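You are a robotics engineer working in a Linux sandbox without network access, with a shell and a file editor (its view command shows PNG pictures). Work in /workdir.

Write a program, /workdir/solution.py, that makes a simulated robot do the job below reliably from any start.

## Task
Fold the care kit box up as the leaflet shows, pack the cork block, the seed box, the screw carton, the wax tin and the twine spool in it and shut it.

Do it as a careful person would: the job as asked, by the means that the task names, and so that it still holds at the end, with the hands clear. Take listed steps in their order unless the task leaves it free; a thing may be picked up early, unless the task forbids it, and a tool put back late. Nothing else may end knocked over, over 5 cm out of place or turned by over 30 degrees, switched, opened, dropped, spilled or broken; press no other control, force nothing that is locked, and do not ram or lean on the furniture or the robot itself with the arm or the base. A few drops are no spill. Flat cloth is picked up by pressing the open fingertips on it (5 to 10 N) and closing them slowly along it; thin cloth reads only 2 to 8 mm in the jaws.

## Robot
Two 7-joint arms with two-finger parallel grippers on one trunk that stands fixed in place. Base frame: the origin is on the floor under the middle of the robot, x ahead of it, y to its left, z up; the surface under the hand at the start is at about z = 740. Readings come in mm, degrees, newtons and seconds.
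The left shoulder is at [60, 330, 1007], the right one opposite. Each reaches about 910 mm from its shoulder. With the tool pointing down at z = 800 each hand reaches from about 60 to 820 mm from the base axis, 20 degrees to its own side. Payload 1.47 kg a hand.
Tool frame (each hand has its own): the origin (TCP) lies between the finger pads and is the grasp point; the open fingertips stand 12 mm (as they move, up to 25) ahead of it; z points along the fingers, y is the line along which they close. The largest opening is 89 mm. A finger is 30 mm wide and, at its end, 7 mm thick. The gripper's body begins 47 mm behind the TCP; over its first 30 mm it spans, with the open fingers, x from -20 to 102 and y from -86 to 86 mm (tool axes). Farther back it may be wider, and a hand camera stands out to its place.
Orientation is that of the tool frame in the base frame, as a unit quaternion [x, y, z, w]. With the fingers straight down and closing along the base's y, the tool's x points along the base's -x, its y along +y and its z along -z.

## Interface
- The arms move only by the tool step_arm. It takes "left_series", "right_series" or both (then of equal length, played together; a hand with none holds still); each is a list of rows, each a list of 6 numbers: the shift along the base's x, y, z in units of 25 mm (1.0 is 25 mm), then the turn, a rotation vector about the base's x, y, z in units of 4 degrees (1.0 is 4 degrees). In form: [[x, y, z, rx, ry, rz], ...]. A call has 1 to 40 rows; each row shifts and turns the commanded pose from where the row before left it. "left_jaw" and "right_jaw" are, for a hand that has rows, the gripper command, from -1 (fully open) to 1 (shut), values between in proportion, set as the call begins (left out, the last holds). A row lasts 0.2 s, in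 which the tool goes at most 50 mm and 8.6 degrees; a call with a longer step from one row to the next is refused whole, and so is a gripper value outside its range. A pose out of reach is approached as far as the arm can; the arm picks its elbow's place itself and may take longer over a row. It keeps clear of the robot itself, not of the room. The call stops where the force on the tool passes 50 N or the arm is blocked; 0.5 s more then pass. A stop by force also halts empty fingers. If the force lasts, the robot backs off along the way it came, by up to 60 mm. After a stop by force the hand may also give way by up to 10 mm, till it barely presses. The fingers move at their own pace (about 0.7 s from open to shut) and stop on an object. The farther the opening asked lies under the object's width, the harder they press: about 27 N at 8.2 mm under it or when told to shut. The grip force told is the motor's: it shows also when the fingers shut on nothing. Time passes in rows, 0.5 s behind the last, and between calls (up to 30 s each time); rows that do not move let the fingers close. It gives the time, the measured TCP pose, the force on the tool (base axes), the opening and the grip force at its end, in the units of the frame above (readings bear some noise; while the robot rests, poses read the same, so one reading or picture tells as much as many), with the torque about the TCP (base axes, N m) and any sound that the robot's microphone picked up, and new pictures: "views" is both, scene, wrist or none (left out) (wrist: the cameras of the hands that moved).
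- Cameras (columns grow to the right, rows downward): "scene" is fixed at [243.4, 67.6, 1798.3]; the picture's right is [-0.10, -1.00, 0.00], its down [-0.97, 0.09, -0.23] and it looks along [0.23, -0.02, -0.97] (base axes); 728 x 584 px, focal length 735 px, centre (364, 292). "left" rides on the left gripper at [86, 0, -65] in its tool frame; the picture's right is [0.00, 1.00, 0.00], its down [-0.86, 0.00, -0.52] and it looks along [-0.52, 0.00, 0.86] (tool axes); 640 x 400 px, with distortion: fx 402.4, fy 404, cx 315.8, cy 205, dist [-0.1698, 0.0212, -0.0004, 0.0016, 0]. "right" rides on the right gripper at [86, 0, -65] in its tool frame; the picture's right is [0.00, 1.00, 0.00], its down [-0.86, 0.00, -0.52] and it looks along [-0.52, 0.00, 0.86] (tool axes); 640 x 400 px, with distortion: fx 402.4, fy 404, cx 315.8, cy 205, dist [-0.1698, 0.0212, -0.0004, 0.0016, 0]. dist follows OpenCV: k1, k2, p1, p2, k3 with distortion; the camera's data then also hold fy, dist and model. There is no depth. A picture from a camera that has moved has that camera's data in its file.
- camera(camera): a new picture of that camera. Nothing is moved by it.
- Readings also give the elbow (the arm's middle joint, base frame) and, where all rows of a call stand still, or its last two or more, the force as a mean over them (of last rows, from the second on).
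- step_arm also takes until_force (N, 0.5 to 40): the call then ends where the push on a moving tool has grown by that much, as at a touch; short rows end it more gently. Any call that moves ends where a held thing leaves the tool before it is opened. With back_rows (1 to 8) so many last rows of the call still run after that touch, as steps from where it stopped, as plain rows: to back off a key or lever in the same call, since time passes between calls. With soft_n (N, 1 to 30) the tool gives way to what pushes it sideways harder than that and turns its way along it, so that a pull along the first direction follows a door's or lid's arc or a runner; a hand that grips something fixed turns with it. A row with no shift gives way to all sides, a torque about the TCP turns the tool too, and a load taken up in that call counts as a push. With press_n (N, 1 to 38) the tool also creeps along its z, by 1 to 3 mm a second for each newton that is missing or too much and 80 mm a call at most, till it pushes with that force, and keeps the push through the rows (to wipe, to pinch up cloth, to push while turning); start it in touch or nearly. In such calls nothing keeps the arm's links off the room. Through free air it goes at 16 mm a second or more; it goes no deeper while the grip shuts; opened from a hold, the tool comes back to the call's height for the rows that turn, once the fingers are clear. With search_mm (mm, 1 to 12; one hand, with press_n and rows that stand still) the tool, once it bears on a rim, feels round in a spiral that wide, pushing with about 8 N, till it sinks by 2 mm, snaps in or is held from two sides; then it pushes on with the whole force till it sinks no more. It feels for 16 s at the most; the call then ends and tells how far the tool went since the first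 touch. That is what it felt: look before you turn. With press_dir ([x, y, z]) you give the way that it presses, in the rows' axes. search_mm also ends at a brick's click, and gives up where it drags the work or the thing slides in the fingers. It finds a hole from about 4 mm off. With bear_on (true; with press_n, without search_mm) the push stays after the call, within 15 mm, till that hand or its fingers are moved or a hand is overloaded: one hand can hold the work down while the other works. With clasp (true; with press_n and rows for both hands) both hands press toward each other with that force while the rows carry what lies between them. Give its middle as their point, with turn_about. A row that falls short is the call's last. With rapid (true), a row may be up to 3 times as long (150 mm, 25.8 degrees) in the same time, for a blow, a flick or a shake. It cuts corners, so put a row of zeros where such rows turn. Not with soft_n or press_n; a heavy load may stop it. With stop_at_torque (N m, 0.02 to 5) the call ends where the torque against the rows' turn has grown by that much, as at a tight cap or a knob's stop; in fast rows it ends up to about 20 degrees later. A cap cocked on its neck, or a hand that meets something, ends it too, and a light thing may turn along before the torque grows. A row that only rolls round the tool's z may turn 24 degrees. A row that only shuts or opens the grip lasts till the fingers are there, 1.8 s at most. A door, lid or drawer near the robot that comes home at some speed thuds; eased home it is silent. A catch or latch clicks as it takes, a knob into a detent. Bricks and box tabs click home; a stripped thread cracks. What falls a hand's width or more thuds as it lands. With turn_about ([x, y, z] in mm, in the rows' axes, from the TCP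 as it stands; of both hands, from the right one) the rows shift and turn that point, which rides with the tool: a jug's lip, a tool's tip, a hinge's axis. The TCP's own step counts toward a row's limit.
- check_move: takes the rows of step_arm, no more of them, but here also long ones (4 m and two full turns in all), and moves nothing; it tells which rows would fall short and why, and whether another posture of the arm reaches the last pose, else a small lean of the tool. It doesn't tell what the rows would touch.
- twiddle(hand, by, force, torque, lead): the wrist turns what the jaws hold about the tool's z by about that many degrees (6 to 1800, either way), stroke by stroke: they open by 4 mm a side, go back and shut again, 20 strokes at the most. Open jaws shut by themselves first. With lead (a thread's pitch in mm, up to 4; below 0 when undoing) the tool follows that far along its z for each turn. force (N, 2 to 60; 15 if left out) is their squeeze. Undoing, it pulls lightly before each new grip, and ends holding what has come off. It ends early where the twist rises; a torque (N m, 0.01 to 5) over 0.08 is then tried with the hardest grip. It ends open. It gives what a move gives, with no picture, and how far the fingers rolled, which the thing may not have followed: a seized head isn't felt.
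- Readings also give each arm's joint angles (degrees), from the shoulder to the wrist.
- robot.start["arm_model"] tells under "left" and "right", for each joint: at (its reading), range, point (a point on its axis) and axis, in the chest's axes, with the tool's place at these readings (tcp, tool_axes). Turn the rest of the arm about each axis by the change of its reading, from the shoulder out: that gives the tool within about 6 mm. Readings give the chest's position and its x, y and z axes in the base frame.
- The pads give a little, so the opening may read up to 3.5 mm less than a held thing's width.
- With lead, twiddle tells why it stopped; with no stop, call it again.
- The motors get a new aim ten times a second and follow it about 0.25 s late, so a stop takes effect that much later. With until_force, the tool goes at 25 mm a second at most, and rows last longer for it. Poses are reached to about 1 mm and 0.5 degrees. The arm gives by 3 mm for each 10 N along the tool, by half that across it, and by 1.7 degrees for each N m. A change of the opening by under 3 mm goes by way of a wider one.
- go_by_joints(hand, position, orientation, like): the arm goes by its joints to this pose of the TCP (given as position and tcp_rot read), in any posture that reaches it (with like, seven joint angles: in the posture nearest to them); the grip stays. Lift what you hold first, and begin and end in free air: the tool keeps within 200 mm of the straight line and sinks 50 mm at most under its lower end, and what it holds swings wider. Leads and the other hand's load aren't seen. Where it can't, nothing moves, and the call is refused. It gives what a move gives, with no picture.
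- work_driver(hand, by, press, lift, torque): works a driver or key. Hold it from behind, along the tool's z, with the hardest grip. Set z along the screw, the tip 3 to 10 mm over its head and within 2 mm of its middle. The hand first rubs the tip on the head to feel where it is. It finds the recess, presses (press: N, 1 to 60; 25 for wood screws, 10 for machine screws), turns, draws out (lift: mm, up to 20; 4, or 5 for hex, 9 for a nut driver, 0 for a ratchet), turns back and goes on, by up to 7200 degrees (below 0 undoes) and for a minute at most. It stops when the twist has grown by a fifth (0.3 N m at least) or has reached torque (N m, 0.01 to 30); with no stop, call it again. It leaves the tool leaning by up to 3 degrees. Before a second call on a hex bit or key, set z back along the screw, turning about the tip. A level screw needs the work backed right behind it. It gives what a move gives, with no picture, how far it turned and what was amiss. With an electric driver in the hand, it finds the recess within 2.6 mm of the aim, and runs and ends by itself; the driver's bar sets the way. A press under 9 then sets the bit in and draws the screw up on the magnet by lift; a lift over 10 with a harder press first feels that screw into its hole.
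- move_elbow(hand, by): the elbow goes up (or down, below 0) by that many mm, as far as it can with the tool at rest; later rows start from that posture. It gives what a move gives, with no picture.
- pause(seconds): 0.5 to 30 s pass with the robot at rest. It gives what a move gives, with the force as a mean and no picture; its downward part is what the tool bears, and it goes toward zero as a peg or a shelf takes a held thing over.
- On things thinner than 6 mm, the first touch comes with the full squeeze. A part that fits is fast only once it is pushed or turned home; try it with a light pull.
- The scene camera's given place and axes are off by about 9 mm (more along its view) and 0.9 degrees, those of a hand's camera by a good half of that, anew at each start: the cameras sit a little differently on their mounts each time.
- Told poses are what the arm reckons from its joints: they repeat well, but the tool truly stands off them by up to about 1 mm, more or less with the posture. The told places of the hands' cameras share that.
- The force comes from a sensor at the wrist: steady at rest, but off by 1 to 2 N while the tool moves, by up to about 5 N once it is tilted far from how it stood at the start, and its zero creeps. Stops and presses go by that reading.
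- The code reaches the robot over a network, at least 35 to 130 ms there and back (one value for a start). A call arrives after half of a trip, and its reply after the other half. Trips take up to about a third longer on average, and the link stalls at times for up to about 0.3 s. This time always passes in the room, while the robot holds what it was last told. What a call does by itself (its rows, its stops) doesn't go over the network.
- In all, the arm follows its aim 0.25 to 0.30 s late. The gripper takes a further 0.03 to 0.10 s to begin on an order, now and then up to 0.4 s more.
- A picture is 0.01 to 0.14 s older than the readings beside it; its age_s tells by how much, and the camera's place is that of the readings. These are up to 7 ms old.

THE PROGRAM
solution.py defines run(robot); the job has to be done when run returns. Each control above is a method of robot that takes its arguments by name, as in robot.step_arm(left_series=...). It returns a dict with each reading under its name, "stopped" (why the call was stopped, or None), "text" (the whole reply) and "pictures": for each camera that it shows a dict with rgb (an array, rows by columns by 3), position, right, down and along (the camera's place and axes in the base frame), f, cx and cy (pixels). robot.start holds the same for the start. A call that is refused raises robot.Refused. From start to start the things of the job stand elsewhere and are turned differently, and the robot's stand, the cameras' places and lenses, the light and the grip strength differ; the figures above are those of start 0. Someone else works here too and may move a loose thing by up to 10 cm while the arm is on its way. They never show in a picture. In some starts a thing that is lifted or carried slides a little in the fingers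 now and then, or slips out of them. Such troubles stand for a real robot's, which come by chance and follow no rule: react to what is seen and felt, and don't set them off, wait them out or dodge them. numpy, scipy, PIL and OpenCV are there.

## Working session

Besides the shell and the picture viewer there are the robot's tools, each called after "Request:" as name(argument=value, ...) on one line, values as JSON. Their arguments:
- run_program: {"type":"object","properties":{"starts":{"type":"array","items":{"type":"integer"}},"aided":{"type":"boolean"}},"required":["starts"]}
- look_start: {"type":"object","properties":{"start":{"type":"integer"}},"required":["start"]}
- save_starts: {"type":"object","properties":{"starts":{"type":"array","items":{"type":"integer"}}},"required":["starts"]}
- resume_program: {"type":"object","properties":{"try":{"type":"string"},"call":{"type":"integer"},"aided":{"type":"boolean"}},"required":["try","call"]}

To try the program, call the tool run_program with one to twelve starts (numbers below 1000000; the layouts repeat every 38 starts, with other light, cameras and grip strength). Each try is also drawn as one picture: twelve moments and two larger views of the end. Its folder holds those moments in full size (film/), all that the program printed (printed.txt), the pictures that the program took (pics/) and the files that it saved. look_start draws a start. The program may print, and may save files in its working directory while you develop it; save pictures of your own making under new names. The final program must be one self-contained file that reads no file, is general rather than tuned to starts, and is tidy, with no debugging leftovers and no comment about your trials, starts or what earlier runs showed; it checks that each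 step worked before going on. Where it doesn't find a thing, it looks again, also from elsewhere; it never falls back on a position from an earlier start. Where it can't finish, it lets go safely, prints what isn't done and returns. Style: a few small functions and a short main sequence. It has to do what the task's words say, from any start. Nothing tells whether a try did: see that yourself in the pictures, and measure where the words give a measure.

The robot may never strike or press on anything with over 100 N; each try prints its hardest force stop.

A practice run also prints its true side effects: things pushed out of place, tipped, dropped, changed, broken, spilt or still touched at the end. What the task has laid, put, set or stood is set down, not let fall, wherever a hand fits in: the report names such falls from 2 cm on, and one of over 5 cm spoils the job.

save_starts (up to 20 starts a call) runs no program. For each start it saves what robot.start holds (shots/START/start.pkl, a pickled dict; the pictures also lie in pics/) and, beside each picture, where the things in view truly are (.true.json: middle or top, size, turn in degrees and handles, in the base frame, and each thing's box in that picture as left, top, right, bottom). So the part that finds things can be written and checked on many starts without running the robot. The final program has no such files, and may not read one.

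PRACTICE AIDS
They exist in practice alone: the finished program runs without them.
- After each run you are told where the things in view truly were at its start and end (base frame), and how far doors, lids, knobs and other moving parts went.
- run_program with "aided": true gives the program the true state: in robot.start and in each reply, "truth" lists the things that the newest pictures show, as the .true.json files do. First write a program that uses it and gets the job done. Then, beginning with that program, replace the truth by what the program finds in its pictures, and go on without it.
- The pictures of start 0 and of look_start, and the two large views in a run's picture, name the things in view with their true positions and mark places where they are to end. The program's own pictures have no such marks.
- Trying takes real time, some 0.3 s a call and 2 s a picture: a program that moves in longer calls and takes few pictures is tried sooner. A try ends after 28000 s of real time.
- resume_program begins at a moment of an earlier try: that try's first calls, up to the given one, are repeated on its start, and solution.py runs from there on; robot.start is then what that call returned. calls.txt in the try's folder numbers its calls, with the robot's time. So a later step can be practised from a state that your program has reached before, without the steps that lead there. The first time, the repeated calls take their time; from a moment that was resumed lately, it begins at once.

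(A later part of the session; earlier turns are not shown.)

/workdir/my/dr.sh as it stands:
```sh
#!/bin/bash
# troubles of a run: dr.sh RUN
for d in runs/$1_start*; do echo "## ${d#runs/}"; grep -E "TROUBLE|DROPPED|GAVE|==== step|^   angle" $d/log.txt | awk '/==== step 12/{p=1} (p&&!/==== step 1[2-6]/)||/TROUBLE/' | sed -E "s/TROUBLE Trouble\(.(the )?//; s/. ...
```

Request:
run_program(starts=[0,17,23,24,54,45,49,41], aided=true)

```text
start 0: the program ran to its end; ended at 985 s after 579 calls; force stops 0; side effects: screw carton was let fall 5 cm into its place; picture: runs/065_start0/film.png
truly, at the start (base frame, mm): care kit box middle [555.0, -219.0, 741.0], turned -88.0 degrees; cork block middle [543.0, 144.0, 763.0], turned -122.0 degrees; care kit box inside top [557.0, -219.0, 743.0], turned -88.0 degrees; seed box middle [644.0, 132.0, 762.0], turned -121.0 degrees; screw carton middle [587.0, 54.0, 765.0], turned -130.0 degrees; wax tin middle [496.0, 235.0, 763.0], turned -125.0 degrees; twine spool middle [441.0, 156.0, 767.0], turned -125.0 degrees; care kit box wall top middle [435.0, -224.0, 741.0], turned to -0.0 degrees (shut 90.0, open 0.0); care kit box inner wall middle [410.0, -225.0, 741.0], turned to 0.0 degrees (shut 90.0, open 0.0); care kit box front wall middle [460.0, -223.0, 741.0], turned to -0.0 degrees (shut 90.0, open 0.0); care kit box left front ear middle [453.0, -100.0, 741.0], turned to -0.0 degrees (shut 90.0, open 0.0); care kit box left side middle [550.0, -96.0, 741.0], turned to 0.0 degrees (shut 90.0, open 0.0); care kit box right front ear middle [463.0, -346.0, 741.0], turned to -0.0 degrees (shut 90.0, open 0.0); goods board middle [541.0, 145.0, 746.0], turned -125.0 degrees; care kit box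 right side middle [560.0, -342.0, 741.0], turned to 0.0 degrees (shut 90.0, open 0.0); care kit box back wall middle [651.0, -215.0, 741.0], turned to -0.0 degrees (shut 90.0, open 0.0)
truly, at the end (base frame, mm): care kit box middle [474.0, -172.0, 741.0], turned -90.0 degrees; cork block middle [446.0, -228.0, 754.0], turned -180.0 degrees; care kit box inside top [476.0, -172.0, 743.0], turned -90.0 degrees; seed box middle [452.0, -170.0, 753.0], turned -180.0 degrees; screw carton middle [453.0, -114.0, 756.0], turned -180.0 degrees; wax tin middle [514.0, -183.0, 754.0], turned 174.0 degrees; twine spool middle [514.0, -115.0, 762.0], turned 1.0 degrees; care kit box right lid wing middle [477.0, -270.0, 765.0], turned to 88.3 degrees (shut 90.0, open 0.0); care kit box right side middle [474.0, -274.0, 763.0], turned to 89.5 degrees (shut 90.0, open 0.0); care kit box right back ear middle [545.0, -249.0, 763.0], turned to 89.5 degrees (shut 90.0, open 0.0); care kit box lid middle [479.0, -172.0, 781.0], turned to 93.0 degrees (shut 90.0, open 0.0); care kit box wall top middle [403.0, -172.0, 785.0], turned to 88.3 degrees (shut 90.0, open 0.0); care kit box inner wall middle [407.0, -172.0, 764.0], turned to 90.7 degrees (shut 90.0, open 0.0); care kit box lid flap middle [410.0, -172.0, 761.0], turned to 87.1 degrees (shut 90.0, open 0.0); care kit box front wall middle [400.0, -172.0, 763.0], turned to 89.3 degrees (shut 90.0, open 0.0); care kit box back wall middle [548.0, -172.0, 763.0], turned to 89.7 degrees (shut 90.0, open 0.0)
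truly, parts that move: care kit box wall top turns from 90 (shut) to 0 (open) degrees: -0 at the start, -0 to 130.7 on the way, 88.3 at the end; care kit box inner wall turns from 90 (shut) to 0 (open) degrees: 0 at the start, 0 to 107.6 on the way, 90.7 at the end; care kit box front wall turns from 90 (shut) to 0 (open) degrees: -0 at the start, -0 to 90.5 on the way, 89.3 at the end; care kit box left front ear turns from 90 (shut) to 0 (open) degrees: -0 at the start, -26 to 148.4 on the way, 89.5 at the end; care kit box left side turns from 90 (shut) to 0 (open) degrees: 0 at the start, -0.1 to 145.4 on the way, 89.2 at the end; care kit box right front ear turns from 90 (shut) to 0 (open) degrees: -0 at the start, -22.2 to 147 on the way, 89.5 at the end; care kit box right side turns from 90 (shut) to 0 (open) degrees: 0 at the start, 0 to 144 on the way, 89.5 at the end; care kit box back wall turns from 90 (shut) to 0 (open) degrees: -0 at the start, -0.2 to 90.6 on the way, 89.7 at the end
The box is folded, packed and shut.

start 17: the program ran to its end; ended at 931 s after 547 calls; force stops 1, the hardest at 50 N; side effects: none; picture: runs/065_start17/film.png
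truly, at the start (base frame, mm): care kit box middle [418.0, -76.0, 741.0], turned -123.0 degrees; cork block middle [460.0, 306.0, 763.0], turned -156.0 degrees; care kit box inside top [420.0, -77.0, 743.0], turned -123.0 degrees; seed box middle [537.0, 238.0, 762.0], turned -155.0 degrees; screw carton middle [446.0, 206.0, 765.0], turned -164.0 degrees; wax tin middle [473.0, 407.0, 763.0], turned -159.0 degrees; twine spool middle [384.0, 373.0, 767.0], turned -159.0 degrees; goods board middle [460.0, 308.0, 746.0], turned -159.0 degrees; care kit box front wall middle [338.0, -24.0, 741.0], turned to -0.0 degrees (shut 90.0, open 0.0); care kit box wall top middle [317.0, -10.0, 741.0], turned to -0.0 degrees (shut 90.0, open 0.0); care kit box inner wall middle [297.0, 3.0, 741.0], turned to -0.0 degrees (shut 90.0, open 0.0); care kit box left side middle [486.0, 27.0, 741.0], turned to 0.0 degrees (shut 90.0, open 0.0); care kit box right side middle [351.0, -179.0, 741.0], turned to 0.0 degrees (shut 90.0, open 0.0); care kit box back wall middle [498.0, -129.0, 741.0], turned to -0.0 degrees (shut 90.0, open 0.0); care kit box left front ear middle [404.0, 80.0, 741.0], turned to -0.0 degrees (shut 90.0, open 0.0); care kit box right front ear middle [269.0, -126.0, 741.0], turned to -0.0 degrees (shut 90.0, open 0.0)
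truly, at the end (base frame, mm): care kit box middle [465.0, -147.0, 741.0], turned -93.0 degrees; cork block middle [444.0, -204.0, 754.0], turned 178.0 degrees; care kit box inside top [467.0, -147.0, 743.0], turned -93.0 degrees; seed box middle [446.0, -147.0, 753.0], turned 178.0 degrees; screw carton middle [447.0, -90.0, 759.0], turned 178.0 degrees; wax tin middle [504.0, -161.0, 754.0], turned -147.0 degrees; twine spool middle [510.0, -94.0, 758.0], turned -166.0 degrees; care kit box right lid wing middle [539.0, -249.0, 844.0], turned to 87.3 degrees (shut 90.0, open 0.0); care kit box lid flap middle [539.0, -151.0, 917.0], turned to 67.0 degrees (shut 90.0, open 0.0); care kit box right side middle [460.0, -249.0, 763.0], turned to 88.8 degrees (shut 90.0, open 0.0); care kit box lid middle [561.0, -152.0, 843.0], turned to 45.6 degrees (shut 90.0, open 0.0); care kit box right back ear middle [533.0, -228.0, 763.0], turned to 85.6 degrees (shut 90.0, open 0.0); care kit box wall top middle [394.0, -143.0, 785.0], turned to 84.8 degrees (shut 90.0, open 0.0); care kit box inner wall middle [398.0, -143.0, 764.0], turned to 94.2 degrees (shut 90.0, open 0.0); care kit box front wall middle [391.0, -143.0, 763.0], turned to 89.3 degrees (shut 90.0, open 0.0); care kit box back wall middle [553.0, -152.0, 758.0], turned to 49.5 degrees (shut 90.0, open 0.0)
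truly, parts that move: care kit box front wall turns from 90 (shut) to 0 (open) degrees: -0 at the start, -0 to 90.2 on the way, 89.3 at the end; care kit box wall top turns from 90 (shut) to 0 (open) degrees: -0 at the start, -0 to 127.5 on the way, 84.8 at the end; care kit box inner wall turns from 90 (shut) to 0 (open) degrees: -0 at the start, -0 to 108.2 on the way, 94.2 at the end; care kit box left side turns from 90 (shut) to 0 (open) degrees: 0 at the start, 0 to 143.1 on the way, 88.8 at the end; care kit box right side turns from 90 (shut) to 0 (open) degrees: 0 at the start, 0 to 143.9 on the way, 88.8 at the end; care kit box back wall turns from 90 (shut) to 0 (open) degrees: -0 at the start, -0.2 to 90.6 on the way, 49.5 at the end; care kit box left front ear turns from 90 (shut) to 0 (open) degrees: -0 at the start, -19.9 to 148 on the way, 89.5 at the end; care kit box right front ear turns from 90 (shut) to 0 (open) degrees: -0 at the start, -22 to 151.3 on the way, 89.5 at the end
The box is folded, packed and shut.

start 23: the program ran to its end; ended at 919 s after 517 calls; force stops 0; side effects: none; picture: runs/065_start23/film.png
truly, at the start (base frame, mm): care kit box middle [570.0, -20.0, 741.0], turned -110.0 degrees; cork block middle [553.0, 329.0, 763.0], turned 3.0 degrees; care kit box inside top [571.0, -20.0, 743.0], turned -110.0 degrees; seed box middle [504.0, 418.0, 762.0], turned 4.0 degrees; screw carton middle [600.0, 417.0, 765.0], turned -5.0 degrees; wax tin middle [505.0, 238.0, 763.0], turned 0.0 degrees; twine spool middle [601.0, 239.0, 767.0], turned 0.0 degrees; care kit box front wall middle [479.0, 12.0, 741.0], turned to -0.0 degrees (shut 90.0, open 0.0); care kit box wall top middle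 [456.0, 21.0, 741.0], turned to -0.0 degrees (shut 90.0, open 0.0); care kit box inner wall middle [433.0, 29.0, 741.0], turned to 0.0 degrees (shut 90.0, open 0.0); care kit box right front ear middle [436.0, -103.0, 741.0], turned to -0.0 degrees (shut 90.0, open 0.0); care kit box left front ear middle [519.0, 129.0, 741.0], turned to -0.0 degrees (shut 90.0, open 0.0); care kit box right side middle [528.0, -136.0, 741.0], turned to 0.0 degrees (shut 90.0, open 0.0); goods board middle [553.0, 327.0, 746.0], turned 0.0 degrees; care kit box left side middle [611.0, 96.0, 741.0], turned to 0.0 degrees (shut 90.0, open 0.0); care kit box back wall middle [660.0, -52.0, 741.0], turned to -0.0 degrees (shut 90.0, open 0.0)
truly, at the end (base frame, mm): care kit box middle [474.0, -142.0, 741.0], turned -90.0 degrees; cork block middle [446.0, -198.0, 754.0], turned -1.0 degrees; care kit box inside top [476.0, -142.0, 743.0], turned -90.0 degrees; seed box middle [454.0, -140.0, 753.0], turned 180.0 degrees; screw carton middle [451.0, -83.0, 756.0], turned 0.0 degrees; wax tin middle [513.0, -153.0, 754.0], turned -30.0 degrees; twine spool middle [519.0, -86.0, 762.0], turned -1.0 degrees; care kit box right lid wing middle [477.0, -239.0, 765.0], turned to 88.9 degrees (shut 90.0, open 0.0); care kit box right side middle [474.0, -244.0, 763.0], turned to 89.3 degrees (shut 90.0, open 0.0); care kit box right back ear middle [545.0, -220.0, 763.0], turned to 89.6 degrees (shut 90.0, open 0.0); care kit box lid middle [479.0, -142.0, 782.0], turned to 92.3 degrees (shut 90.0, open 0.0); care kit box wall top middle [403.0, -142.0, 785.0], turned to 85.7 degrees (shut 90.0, open 0.0); care kit box inner wall middle [407.0, -142.0, 764.0], turned to 93.3 degrees (shut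 90.0, open 0.0); care kit box lid flap middle [410.0, -142.0, 762.0], turned to 88.0 degrees (shut 90.0, open 0.0); care kit box back wall middle [548.0, -142.0, 763.0], turned to 90.0 degrees (shut 90.0, open 0.0); care kit box front wall middle [400.0, -142.0, 763.0], turned to 89.3 degrees (shut 90.0, open 0.0)
truly, parts that move: care kit box front wall turns from 90 (shut) to 0 (open) degrees: -0 at the start, -0.1 to 90.6 on the way, 89.3 at the end; care kit box wall top turns from 90 (shut) to 0 (open) degrees: -0 at the start, -0 to 130.9 on the way, 85.7 at the end; care kit box inner wall turns from 90 (shut) to 0 (open) degrees: 0 at the start, 0 to 109.1 on the way, 93.3 at the end; care kit box right front ear turns from 90 (shut) to 0 (open) degrees: -0 at the start, -26 to 148.8 on the way, 89.5 at the end; care kit box left front ear turns from 90 (shut) to 0 (open) degrees: -0 at the start, -14.6 to 149.6 on the way, 89.5 at the end; care kit box right side turns from 90 (shut) to 0 (open) degrees: 0 at the start, -0.1 to 145.4 on the way, 89.3 at the end; care kit box left side turns from 90 (shut) to 0 (open) degrees: 0 at the start, -0.1 to 141.4 on the way, 88.8 at the end; care kit box back wall turns from 90 (shut) to 0 (open) degrees: -0 at the start, -0.2 to 90.6 on the way, 90 at the end
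The box is folded, packed and shut.

start 24: the program ran to its end; ended at 983 s after 585 calls; force stops 0; side effects: none; picture: runs/065_start24/film.png
truly, at the start (base frame, mm): care kit box middle [581.0, -248.0, 741.0], turned -78.0 degrees; cork block middle [561.0, 90.0, 763.0], turned 9.0 degrees; care kit box inside top [582.0, -248.0, 743.0], turned -78.0 degrees; seed box middle [504.0, 175.0, 762.0], turned 10.0 degrees; screw carton middle [599.0, 183.0, 765.0], turned 1.0 degrees; wax tin middle [522.0, -4.0, 763.0], turned 6.0 degrees; twine spool middle [618.0, 6.0, 767.0], turned 6.0 degrees; care kit box front wall middle [487.0, -268.0, 741.0], turned to -0.0 degrees (shut 90.0, open 0.0); care kit box left side middle [555.0, -128.0, 741.0], turned to 0.0 degrees (shut 90.0, open 0.0); care kit box wall top middle [463.0, -273.0, 741.0], turned to -0.0 degrees (shut 90.0, open 0.0); care kit box back wall middle [674.0, -229.0, 741.0], turned to -0.0 degrees (shut 90.0, open 0.0); care kit box left front ear middle [460.0, -148.0, 741.0], turned to -0.0 degrees (shut 90.0, open 0.0); care kit box inner wall middle [439.0, -278.0, 741.0], turned to -0.0 degrees (shut 90.0, open 0.0); goods board middle [561.0, 88.0, 746.0], turned 6.0 degrees; care kit box left back ear middle [648.0, -108.0, 741.0], turned to 0.0 degrees (shut 90.0, open 0.0); care kit box right side middle [606.0, -369.0, 741.0], turned to 0.0 degrees (shut 90.0, open 0.0)
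truly, at the end (base frame, mm): care kit box middle [488.0, -220.0, 741.0], turned -94.0 degrees; cork block middle [454.0, -276.0, 754.0], turned -3.0 degrees; care kit box inside top [489.0, -221.0, 743.0], turned -94.0 degrees; seed box middle [468.0, -217.0, 753.0], turned -3.0 degrees; screw carton middle [467.0, -159.0, 756.0], turned -4.0 degrees; wax tin middle [529.0, -234.0, 754.0], turned -58.0 degrees; twine spool middle [529.0, -167.0, 762.0], turned -4.0 degrees; care kit box right lid wing middle [561.0, -323.0, 844.0], turned to 88.0 degrees (shut 90.0, open 0.0); care kit box lid flap middle [561.0, -225.0, 917.0], turned to 67.0 degrees (shut 90.0, open 0.0); care kit box right side middle [481.0, -322.0, 763.0], turned to 88.8 degrees (shut 90.0, open 0.0); care kit box lid middle [583.0, -226.0, 843.0], turned to 45.4 degrees (shut 90.0, open 0.0); care kit box right back ear middle [555.0, -302.0, 763.0], turned to 85.6 degrees (shut 90.0, open 0.0); care kit box wall top middle [417.0, -216.0, 785.0], turned to 84.2 degrees (shut 90.0, open 0.0); care kit box inner wall middle [421.0, -216.0, 764.0], turned to 94.8 degrees (shut 90.0, open 0.0); care kit box front wall middle [413.0, -216.0, 763.0], turned to 89.3 degrees (shut 90.0, open 0.0); care kit box back wall middle [576.0, -226.0, 758.0], turned to 49.5 degrees (shut 90.0, open 0.0)
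truly, parts that move: care kit box front wall turns from 90 (shut) to 0 (open) degrees: -0 at the start, -0.1 to 90.6 on the way, 89.3 at the end; care kit box left side turns from 90 (shut) to 0 (open) degrees: 0 at the start, -0.1 to 142.3 on the way, 88.8 at the end; care kit box wall top turns from 90 (shut) to 0 (open) degrees: -0 at the start, -0 to 129.2 on the way, 84.2 at the end; care kit box back wall turns from 90 (shut) to 0 (open) degrees: -0 at the start, -0.2 to 90.6 on the way, 49.5 at the end; care kit box left front ear turns from 90 (shut) to 0 (open) degrees: -0 at the start, -17.7 to 150.8 on the way, 89.5 at the end; care kit box inner wall turns from 90 (shut) to 0 (open) degrees: -0 at the start, -0 to 108.5 on the way, 94.8 at the end; care kit box left back ear turns from 90 (shut) to 0 (open) degrees: 0 at the start, -17.7 to 151.8 on the way, 90 at the end; care kit box right side turns from 90 (shut) to 0 (open) degrees: 0 at the start, 0 to 144.2 on the way, 88.8 at the end
The box is folded, packed and shut.

start 54: the program ran to its end; ended at 952 s after 551 calls; force stops 2, the hardest at 50 N; side effects: none; picture: runs/065_start54/film.png
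truly, at the start (base frame, mm): care kit box middle [529.0, -213.0, 742.0], turned -180.0 degrees; cork block middle [573.0, 140.0, 763.0], turned 165.0 degrees; care kit box inside top [529.0, -215.0, 743.0], turned -180.0 degrees; seed box middle [591.0, 40.0, 762.0], turned 166.0 degrees; screw carton middle [501.0, 71.0, 765.0], turned 157.0 degrees; wax tin middle [646.0, 211.0, 763.0], turned 162.0 degrees; twine spool middle [555.0, 240.0, 767.0], turned 162.0 degrees; care kit box back wall middle [530.0, -309.0, 742.0], turned to 0.3 degrees (shut 90.0, open 0.0); care kit box left side middle [653.0, -212.0, 742.0], turned to 0.0 degrees (shut 90.0, open 0.0); care kit box left back ear middle [653.0, -308.0, 741.0], turned to 0.0 degrees (shut 90.0, open 0.0); care kit box front wall middle [529.0, -117.0, 742.0], turned to -0.0 degrees (shut 90.0, open 0.0); care kit box right side middle [406.0, -214.0, 742.0], turned to 0.0 degrees (shut 90.0, open 0.0); care kit box right back ear middle [407.0, -309.0, 741.0], turned to 0.0 degrees (shut 90.0, open 0.0); care kit box lid middle [530.0, -399.0, 743.0], turned to 0.4 degrees (shut 90.0, open 0.0); care kit box wall top middle [529.0, -92.0, 742.0], turned to 0.0 degrees (shut 90.0, open 0.0); care kit box left front ear middle [652.0, -115.0, 742.0], turned to -0.0 degrees (shut 90.0, open 0.0)
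truly, at the end (base frame, mm): care kit box middle [468.0, -193.0, 741.0], turned -92.0 degrees; cork block middle [445.0, -251.0, 754.0], turned 179.0 degrees; care kit box inside top [470.0, -193.0, 743.0], turned -92.0 degrees; seed box middle [449.0, -192.0, 753.0], turned 178.0 degrees; screw carton middle [447.0, -136.0, 759.0], turned 179.0 degrees; wax tin middle [508.0, -207.0, 754.0], turned -125.0 degrees; twine spool middle [511.0, -141.0, 758.0], turned -146.0 degrees; care kit box right lid wing middle [544.0, -293.0, 844.0], turned to 87.2 degrees (shut 90.0, open 0.0); care kit box lid flap middle [541.0, -195.0, 917.0], turned to 67.3 degrees (shut 90.0, open 0.0); care kit box right side middle [465.0, -295.0, 763.0], turned to 89.0 degrees (shut 90.0, open 0.0); care kit box lid middle [564.0, -196.0, 843.0], turned to 45.5 degrees (shut 90.0, open 0.0); care kit box right back ear middle [538.0, -273.0, 763.0], turned to 85.8 degrees (shut 90.0, open 0.0); care kit box wall top middle [397.0, -191.0, 785.0], turned to 85.9 degrees (shut 90.0, open 0.0); care kit box inner wall middle [401.0, -191.0, 764.0], turned to 93.1 degrees (shut 90.0, open 0.0); care kit box front wall middle [394.0, -190.0, 763.0], turned to 89.3 degrees (shut 90.0, open 0.0); care kit box back wall middle [556.0, -196.0, 758.0], turned to 49.6 degrees (shut 90.0, open 0.0)
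truly, parts that move: care kit box back wall turns from 90 (shut) to 0 (open) degrees: 0.3 at the start, -0.2 to 90.6 on the way, 49.6 at the end; care kit box left side turns from 90 (shut) to 0 (open) degrees: 0 at the start, -0.1 to 144.7 on the way, 88.9 at the end; care kit box left back ear turns from 90 (shut) to 0 (open) degrees: 0 at the start, -24 to 148.8 on the way, 89.5 at the end; care kit box front wall turns from 90 (shut) to 0 (open) degrees: -0 at the start, -0.1 to 90.5 on the way, 89.3 at the end; care kit box right side turns from 90 (shut) to 0 (open) degrees: 0 at the start, 0 to 143.8 on the way, 89 at the end; care kit box right back ear turns from 90 (shut) to 0 (open) degrees: 0 at the start, -21.7 to 151.7 on the way, 85.8 at the end; care kit box lid turns from 90 (shut) to 0 (open) degrees: 0.4 at the start, -0.3 to 84.9 on the way, 45.5 at the end; care kit box wall top turns from 90 (shut) to 0 (open) degrees: 0 at the start, 0 to 131.2 on the way, 85.9 at the end
The box is folded, packed and shut.

start 45: the program ran to its end; ended at 954 s after 550 calls; force stops 0; side effects: none; picture: runs/065_start45/film.png
truly, at the start (base frame, mm): care kit box middle [592.0, -252.0, 741.0], turned -107.0 degrees; cork block middle [515.0, 141.0, 763.0], turned 167.0 degrees; care kit box inside top [594.0, -253.0, 743.0], turned -107.0 degrees; seed box middle [537.0, 42.0, 762.0], turned 168.0 degrees; screw carton middle [445.0, 69.0, 765.0], turned 159.0 degrees; wax tin middle [585.0, 215.0, 763.0], turned 164.0 degrees; twine spool middle [493.0, 241.0, 767.0], turned 164.0 degrees; care kit box inner wall middle [454.0, -210.0, 741.0], turned to 0.0 degrees (shut 90.0, open 0.0); care kit box wall top middle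 [477.0, -217.0, 741.0], turned to -0.0 degrees (shut 90.0, open 0.0); care kit box front wall middle [501.0, -224.0, 741.0], turned to -0.0 degrees (shut 90.0, open 0.0); care kit box left front ear middle [535.0, -106.0, 741.0], turned to -0.0 degrees (shut 90.0, open 0.0); care kit box right front ear middle [463.0, -341.0, 741.0], turned to -0.0 degrees (shut 90.0, open 0.0); goods board middle [515.0, 143.0, 746.0], turned 164.0 degrees; care kit box left side middle [628.0, -134.0, 741.0], turned to 0.0 degrees (shut 90.0, open 0.0); care kit box right side middle [556.0, -370.0, 741.0], turned to 0.0 degrees (shut 90.0, open 0.0); care kit box back wall middle [684.0, -280.0, 741.0], turned to -0.0 degrees (shut 90.0, open 0.0)
truly, at the end (base frame, mm): care kit box middle [489.0, -230.0, 741.0], turned -91.0 degrees; cork block middle [465.0, -287.0, 754.0], turned 179.0 degrees; care kit box inside top [491.0, -230.0, 743.0], turned -91.0 degrees; seed box middle [470.0, -222.0, 753.0], turned 179.0 degrees; screw carton middle [467.0, -171.0, 759.0], turned 179.0 degrees; wax tin middle [526.0, -243.0, 754.0], turned -171.0 degrees; twine spool middle [531.0, -176.0, 758.0], turned 122.0 degrees; care kit box right lid wing middle [492.0, -327.0, 766.0], turned to 88.5 degrees (shut 90.0, open 0.0); care kit box right side middle [487.0, -332.0, 763.0], turned to 89.5 degrees (shut 90.0, open 0.0); care kit box right back ear middle [559.0, -308.0, 763.0], turned to 89.3 degrees (shut 90.0, open 0.0); care kit box lid middle [496.0, -230.0, 782.0], turned to 94.7 degrees (shut 90.0, open 0.0); care kit box wall top middle [418.0, -229.0, 785.0], turned to 85.9 degrees (shut 90.0, open 0.0); care kit box lid flap middle [426.0, -229.0, 763.0], turned to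 84.8 degrees (shut 90.0, open 0.0); care kit box inner wall middle [422.0, -229.0, 764.0], turned to 93.2 degrees (shut 90.0, open 0.0); care kit box front wall middle [415.0, -229.0, 763.0], turned to 89.3 degrees (shut 90.0, open 0.0); care kit box back wall middle [564.0, -231.0, 763.0], turned to 87.2 degrees (shut 90.0, open 0.0)
truly, parts that move: care kit box inner wall turns from 90 (shut) to 0 (open) degrees: 0 at the start, 0 to 108.4 on the way, 93.2 at the end; care kit box wall top turns from 90 (shut) to 0 (open) degrees: -0 at the start, -0 to 129.5 on the way, 85.9 at the end; care kit box front wall turns from 90 (shut) to 0 (open) degrees: -0 at the start, -0 to 90.4 on the way, 89.3 at the end; care kit box left front ear turns from 90 (shut) to 0 (open) degrees: -0 at the start, -21 to 146.4 on the way, 89.5 at the end; care kit box right front ear turns from 90 (shut) to 0 (open) degrees: -0 at the start, -19.2 to 149.7 on the way, 89.5 at the end; care kit box left side turns from 90 (shut) to 0 (open) degrees: 0 at the start, -0.3 to 143.6 on the way, 89.7 at the end; care kit box right side turns from 90 (shut) to 0 (open) degrees: 0 at the start, 0 to 142.9 on the way, 89.5 at the end; care kit box back wall turns from 90 (shut) to 0 (open) degrees: -0 at the start, -0.2 to 90.6 on the way, 87.2 at the end
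The box is folded, packed and shut.

start 49: the program ran to its end; ended at 893 s after 502 calls; force stops 0; side effects: none; picture: runs/065_start49/film.png
truly, at the start (base frame, mm): care kit box middle [580.0, -138.0, 741.0], turned -131.0 degrees; cork block middle [524.0, 199.0, 763.0], turned -161.0 degrees; care kit box inside top [582.0, -139.0, 743.0], turned -131.0 degrees; seed box middle [595.0, 125.0, 762.0], turned -160.0 degrees; screw carton middle [502.0, 101.0, 765.0], turned -169.0 degrees; wax tin middle [545.0, 298.0, 763.0], turned -164.0 degrees; twine spool middle [453.0, 272.0, 767.0], turned -164.0 degrees; goods board middle [523.0, 200.0, 746.0], turned -164.0 degrees; care kit box right front ear middle [426.0, -166.0, 741.0], turned to -0.0 degrees (shut 90.0, open 0.0); care kit box right side middle [500.0, -231.0, 741.0], turned to 0.0 degrees (shut 90.0, open 0.0); care kit box front wall middle [508.0, -75.0, 741.0], turned to -0.0 degrees (shut 90.0, open 0.0); care kit box wall top middle [489.0, -59.0, 741.0], turned to -0.0 degrees (shut 90.0, open 0.0); care kit box inner wall middle [471.0, -43.0, 741.0], turned to 0.0 degrees (shut 90.0, open 0.0); care kit box right back ear middle [572.0, -293.0, 741.0], turned to 0.0 degrees (shut 90.0, open 0.0); care kit box back wall middle [653.0, -200.0, 741.0], turned to -0.0 degrees (shut 90.0, open 0.0); care kit box left front ear middle [587.0, 19.0, 741.0], turned to -0.0 degrees (shut 90.0, open 0.0)
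truly, at the end (base frame, mm): care kit box middle [471.0, -149.0, 741.0], turned -93.0 degrees; cork block middle [441.0, -204.0, 754.0], turned 176.0 degrees; care kit box inside top [473.0, -149.0, 743.0], turned -93.0 degrees; seed box middle [449.0, -146.0, 753.0], turned 176.0 degrees; screw carton middle [450.0, -89.0, 756.0], turned 176.0 degrees; wax tin middle [507.0, -164.0, 754.0], turned 137.0 degrees; twine spool middle [515.0, -97.0, 758.0], turned -172.0 degrees; care kit box right lid wing middle [544.0, -251.0, 844.0], turned to 88.1 degrees (shut 90.0, open 0.0); care kit box lid flap middle [544.0, -153.0, 917.0], turned to 67.1 degrees (shut 90.0, open 0.0); care kit box right side middle [465.0, -250.0, 763.0], turned to 89.2 degrees (shut 90.0, open 0.0); care kit box lid middle [567.0, -155.0, 843.0], turned to 45.6 degrees (shut 90.0, open 0.0); care kit box right back ear middle [539.0, -231.0, 763.0], turned to 85.9 degrees (shut 90.0, open 0.0); care kit box wall top middle [400.0, -145.0, 785.0], turned to 85.5 degrees (shut 90.0, open 0.0); care kit box inner wall middle [404.0, -145.0, 764.0], turned to 93.5 degrees (shut 90.0, open 0.0); care kit box front wall middle [397.0, -144.0, 763.0], turned to 89.3 degrees (shut 90.0, open 0.0); care kit box back wall middle [559.0, -154.0, 758.0], turned to 49.4 degrees (shut 90.0, open 0.0)
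truly, parts that move: care kit box right front ear turns from 90 (shut) to 0 (open) degrees: -0 at the start, -26.8 to 145.7 on the way, 89.5 at the end; care kit box right side turns from 90 (shut) to 0 (open) degrees: 0 at the start, 0 to 145.7 on the way, 89.2 at the end; care kit box front wall turns from 90 (shut) to 0 (open) degrees: -0 at the start, -0.1 to 90.6 on the way, 89.3 at the end; care kit box wall top turns from 90 (shut) to 0 (open) degrees: -0 at the start, -0.1 to 130 on the way, 85.5 at the end; care kit box inner wall turns from 90 (shut) to 0 (open) degrees: 0 at the start, 0 to 108.6 on the way, 93.5 at the end; care kit box right back ear turns from 90 (shut) to 0 (open) degrees: 0 at the start, -26.8 to 150.4 on the way, 85.9 at the end; care kit box back wall turns from 90 (shut) to 0 (open) degrees: -0 at the start, -0.2 to 90.6 on the way, 49.4 at the end; care kit box left front ear turns from 90 (shut) to 0 (open) degrees: -0 at the start, -19.1 to 149.8 on the way, 89.5 at the end
The box is folded, packed and shut.

start 41: the program ran to its end; ended at 845 s after 499 calls; force stops 0; side effects: none; picture: runs/065_start41/film.png
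truly, at the start (base frame, mm): care kit box middle [530.0, -230.0, 741.0], turned -90.0 degrees; cork block middle [557.0, 103.0, 763.0], turned 179.0 degrees; care kit box inside top [531.0, -230.0, 743.0], turned -90.0 degrees; seed box middle [599.0, 10.0, 762.0], turned -180.0 degrees; screw carton middle [504.0, 19.0, 765.0], turned 171.0 degrees; wax tin middle [611.0, 190.0, 763.0], turned 176.0 degrees; twine spool middle [516.0, 196.0, 767.0], turned 176.0 degrees; care kit box left front ear middle [431.0, -108.0, 741.0], turned to -0.0 degrees (shut 90.0, open 0.0); care kit box front wall middle [434.0, -231.0, 741.0], turned to -0.0 degrees (shut 90.0, open 0.0); care kit box wall top middle [409.0, -231.0, 741.0], turned to -0.0 degrees (shut 90.0, open 0.0); care kit box inner wall middle [385.0, -232.0, 741.0], turned to -0.0 degrees (shut 90.0, open 0.0); care kit box left side middle [529.0, -107.0, 741.0], turned to 0.0 degrees (shut 90.0, open 0.0); care kit box right front ear middle [433.0, -354.0, 741.0], turned to -0.0 degrees (shut 90.0, open 0.0); care kit box left back ear middle [624.0, -107.0, 741.0], turned to 0.0 degrees (shut 90.0, open 0.0); care kit box back wall middle [626.0, -230.0, 741.0], turned to -0.0 degrees (shut 90.0, open 0.0); goods board middle [558.0, 105.0, 746.0], turned 176.0 degrees
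truly, at the end (base frame, mm): care kit box middle [468.0, -209.0, 741.0], turned -93.0 degrees; cork block middle [438.0, -266.0, 754.0], turned 178.0 degrees; care kit box inside top [470.0, -210.0, 743.0], turned -93.0 degrees; seed box middle [447.0, -209.0, 753.0], turned 178.0 degrees; screw carton middle [444.0, -150.0, 759.0], turned 178.0 degrees; wax tin middle [505.0, -222.0, 754.0], turned -147.0 degrees; twine spool middle [512.0, -149.0, 758.0], turned -162.0 degrees; care kit box right lid wing middle [544.0, -310.0, 844.0], turned to 88.3 degrees (shut 90.0, open 0.0); care kit box lid flap middle [542.0, -213.0, 917.0], turned to 67.2 degrees (shut 90.0, open 0.0); care kit box right side middle [463.0, -311.0, 763.0], turned to 88.8 degrees (shut 90.0, open 0.0); care kit box lid middle [564.0, -214.0, 843.0], turned to 45.4 degrees (shut 90.0, open 0.0); care kit box right back ear middle [537.0, -290.0, 763.0], turned to 85.6 degrees (shut 90.0, open 0.0); care kit box wall top middle [397.0, -206.0, 785.0], turned to 85.2 degrees (shut 90.0, open 0.0); care kit box inner wall middle [401.0, -206.0, 764.0], turned to 93.8 degrees (shut 90.0, open 0.0); care kit box front wall middle [394.0, -206.0, 763.0], turned to 89.3 degrees (shut 90.0, open 0.0); care kit box back wall middle [556.0, -213.0, 758.0], turned to 49.4 degrees (shut 90.0, open 0.0)
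truly, parts that move: care kit box left front ear turns from 90 (shut) to 0 (open) degrees: -0 at the start, -22.3 to 147.4 on the way, 89.5 at the end; care kit box front wall turns from 90 (shut) to 0 (open) degrees: -0 at the start, -0.1 to 90.6 on the way, 89.3 at the end; care kit box wall top turns from 90 (shut) to 0 (open) degrees: -0 at the start, -0 to 130.8 on the way, 85.2 at the end; care kit box inner wall turns from 90 (shut) to 0 (open) degrees: -0 at the start, -0 to 108.7 on the way, 93.8 at the end; care kit box left side turns from 90 (shut) to 0 (open) degrees: 0 at the start, -0.1 to 144 on the way, 88.8 at the end; care kit box right front ear turns from 90 (shut) to 0 (open) degrees: -0 at the start, -23 to 147.9 on the way, 89.5 at the end; care kit box left back ear turns from 90 (shut) to 0 (open) degrees: 0 at the start, -22.3 to 149.9 on the way, 87.6 at the end; care kit box back wall turns from 90 (shut) to 0 (open) degrees: -0 at the start, -0.3 to 90.6 on the way, 49.4 at the end
The box is folded, packed and shut.
```

```bash
cd /workdir; my/dr.sh 065
```

```text
## 065_start0
|cork inside [-21.9 50.5 14. ] 180
seed outside [-23.1 131.4 18. ] 90;DRAG
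screw in [-22.6 69.7 16. ] 0;DRAG;DRAG;DRAG
wax wall [40. 87.7 26. ] 87;DRAG;fingers don't get round the (pick);DRAG;box has been moved (confirm)
twine edge [-25.6 225.5 19. ] 90;SHUT@560; angle 95;
## 065_start17
|cork in [-21.4 71.2 14. ] 0;DRAG;DRAG;is not in the hand (require_held)
seed wall [-20. 88.5 21. ] 90;DRAG;is not in the hand (require_held)
screw edge [-13.3 260.4 16. ] 90
wax inside [40.1 39.5 14. ] 180
twine outside [ 42.2 168.7 15. ] 180;SHUT@531
lid early ; angle 87;
## 065_start23
|cork outside [-23.9 154.8 11. ] 180
seed in [-20.5 71.1 13. ] 0;DRAG
screw wall [-22.9 84.9 19. ] 90;DRAG;DRAG
wax edge [ 33.2 296.5 11. ] 0
twine inside [40.3 67.1 22. ] 90;SHUT@498; angle 93;
## 065_start24
|cork outside [-23.7 149.1 20. ] 161
seed in [-21.6 69.5 13. ] 0;DRAG;fingers don't get round the (pick);DRAG
screw wall [-22.5 116.6 16. ] 90;DRAG;DRAG;DRAG;DRAG
wax edge [ 21.1 148.3 19. ] 24;is not in the hand (require_held)
twine inside [40. 67.6 22. ] 90;SHUT@569
lid early ; angle 86;
## 065_start41
|cork in [-23.4 69.8 14. ] 0;DRAG
seed wall [-26.6 122.2 18. ] 90;DRAG
screw edge [ -8.7 146.1 16. ] 90
wax inside [37.2 39.1 14. ] 180
twine outside [ 42.2 157.5 21. ] 156;SHUT@483
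lid early ; angle 87;
## 065_start45
is not in the hand (require_held)
seed edge [ 41.4 206.7 17. ] 28
screw inside [-23.6 77. 19. ] 90;DRAG;DRAG;DRAG
wax outside [ 38. 188.6 11. ] 180
twine in [40.9 69.3 18. ] 0;DRAG;fingers don't get round the (pick);DRAG;SHUT@530; angle 94;
## 065_start49
|cork edge [-43.3 282.4 20. ] 16
seed inside [-22.6 45.7 13. ] 180
screw outside [-24.7 153. 13. ] 180
wax in [35.9 69.3 14. ] 0;DRAG
twine wall [ 39.4 117.7 19. ] 90;DRAG;SHUT@486
lid early ; angle 85;
## 065_start54
|cork in [-19.9 69.3 14. ] 0;DRAG;DRAG
seed wall [-22. 145.3 10. ] 180
screw edge [ -1.3 186.2 16. ] 90
wax inside [42.7 39.6 14. ] 180
twine outside [ 42.2 165.5 15. ] 180;SHUT@535
lid early ; angle 88;
```

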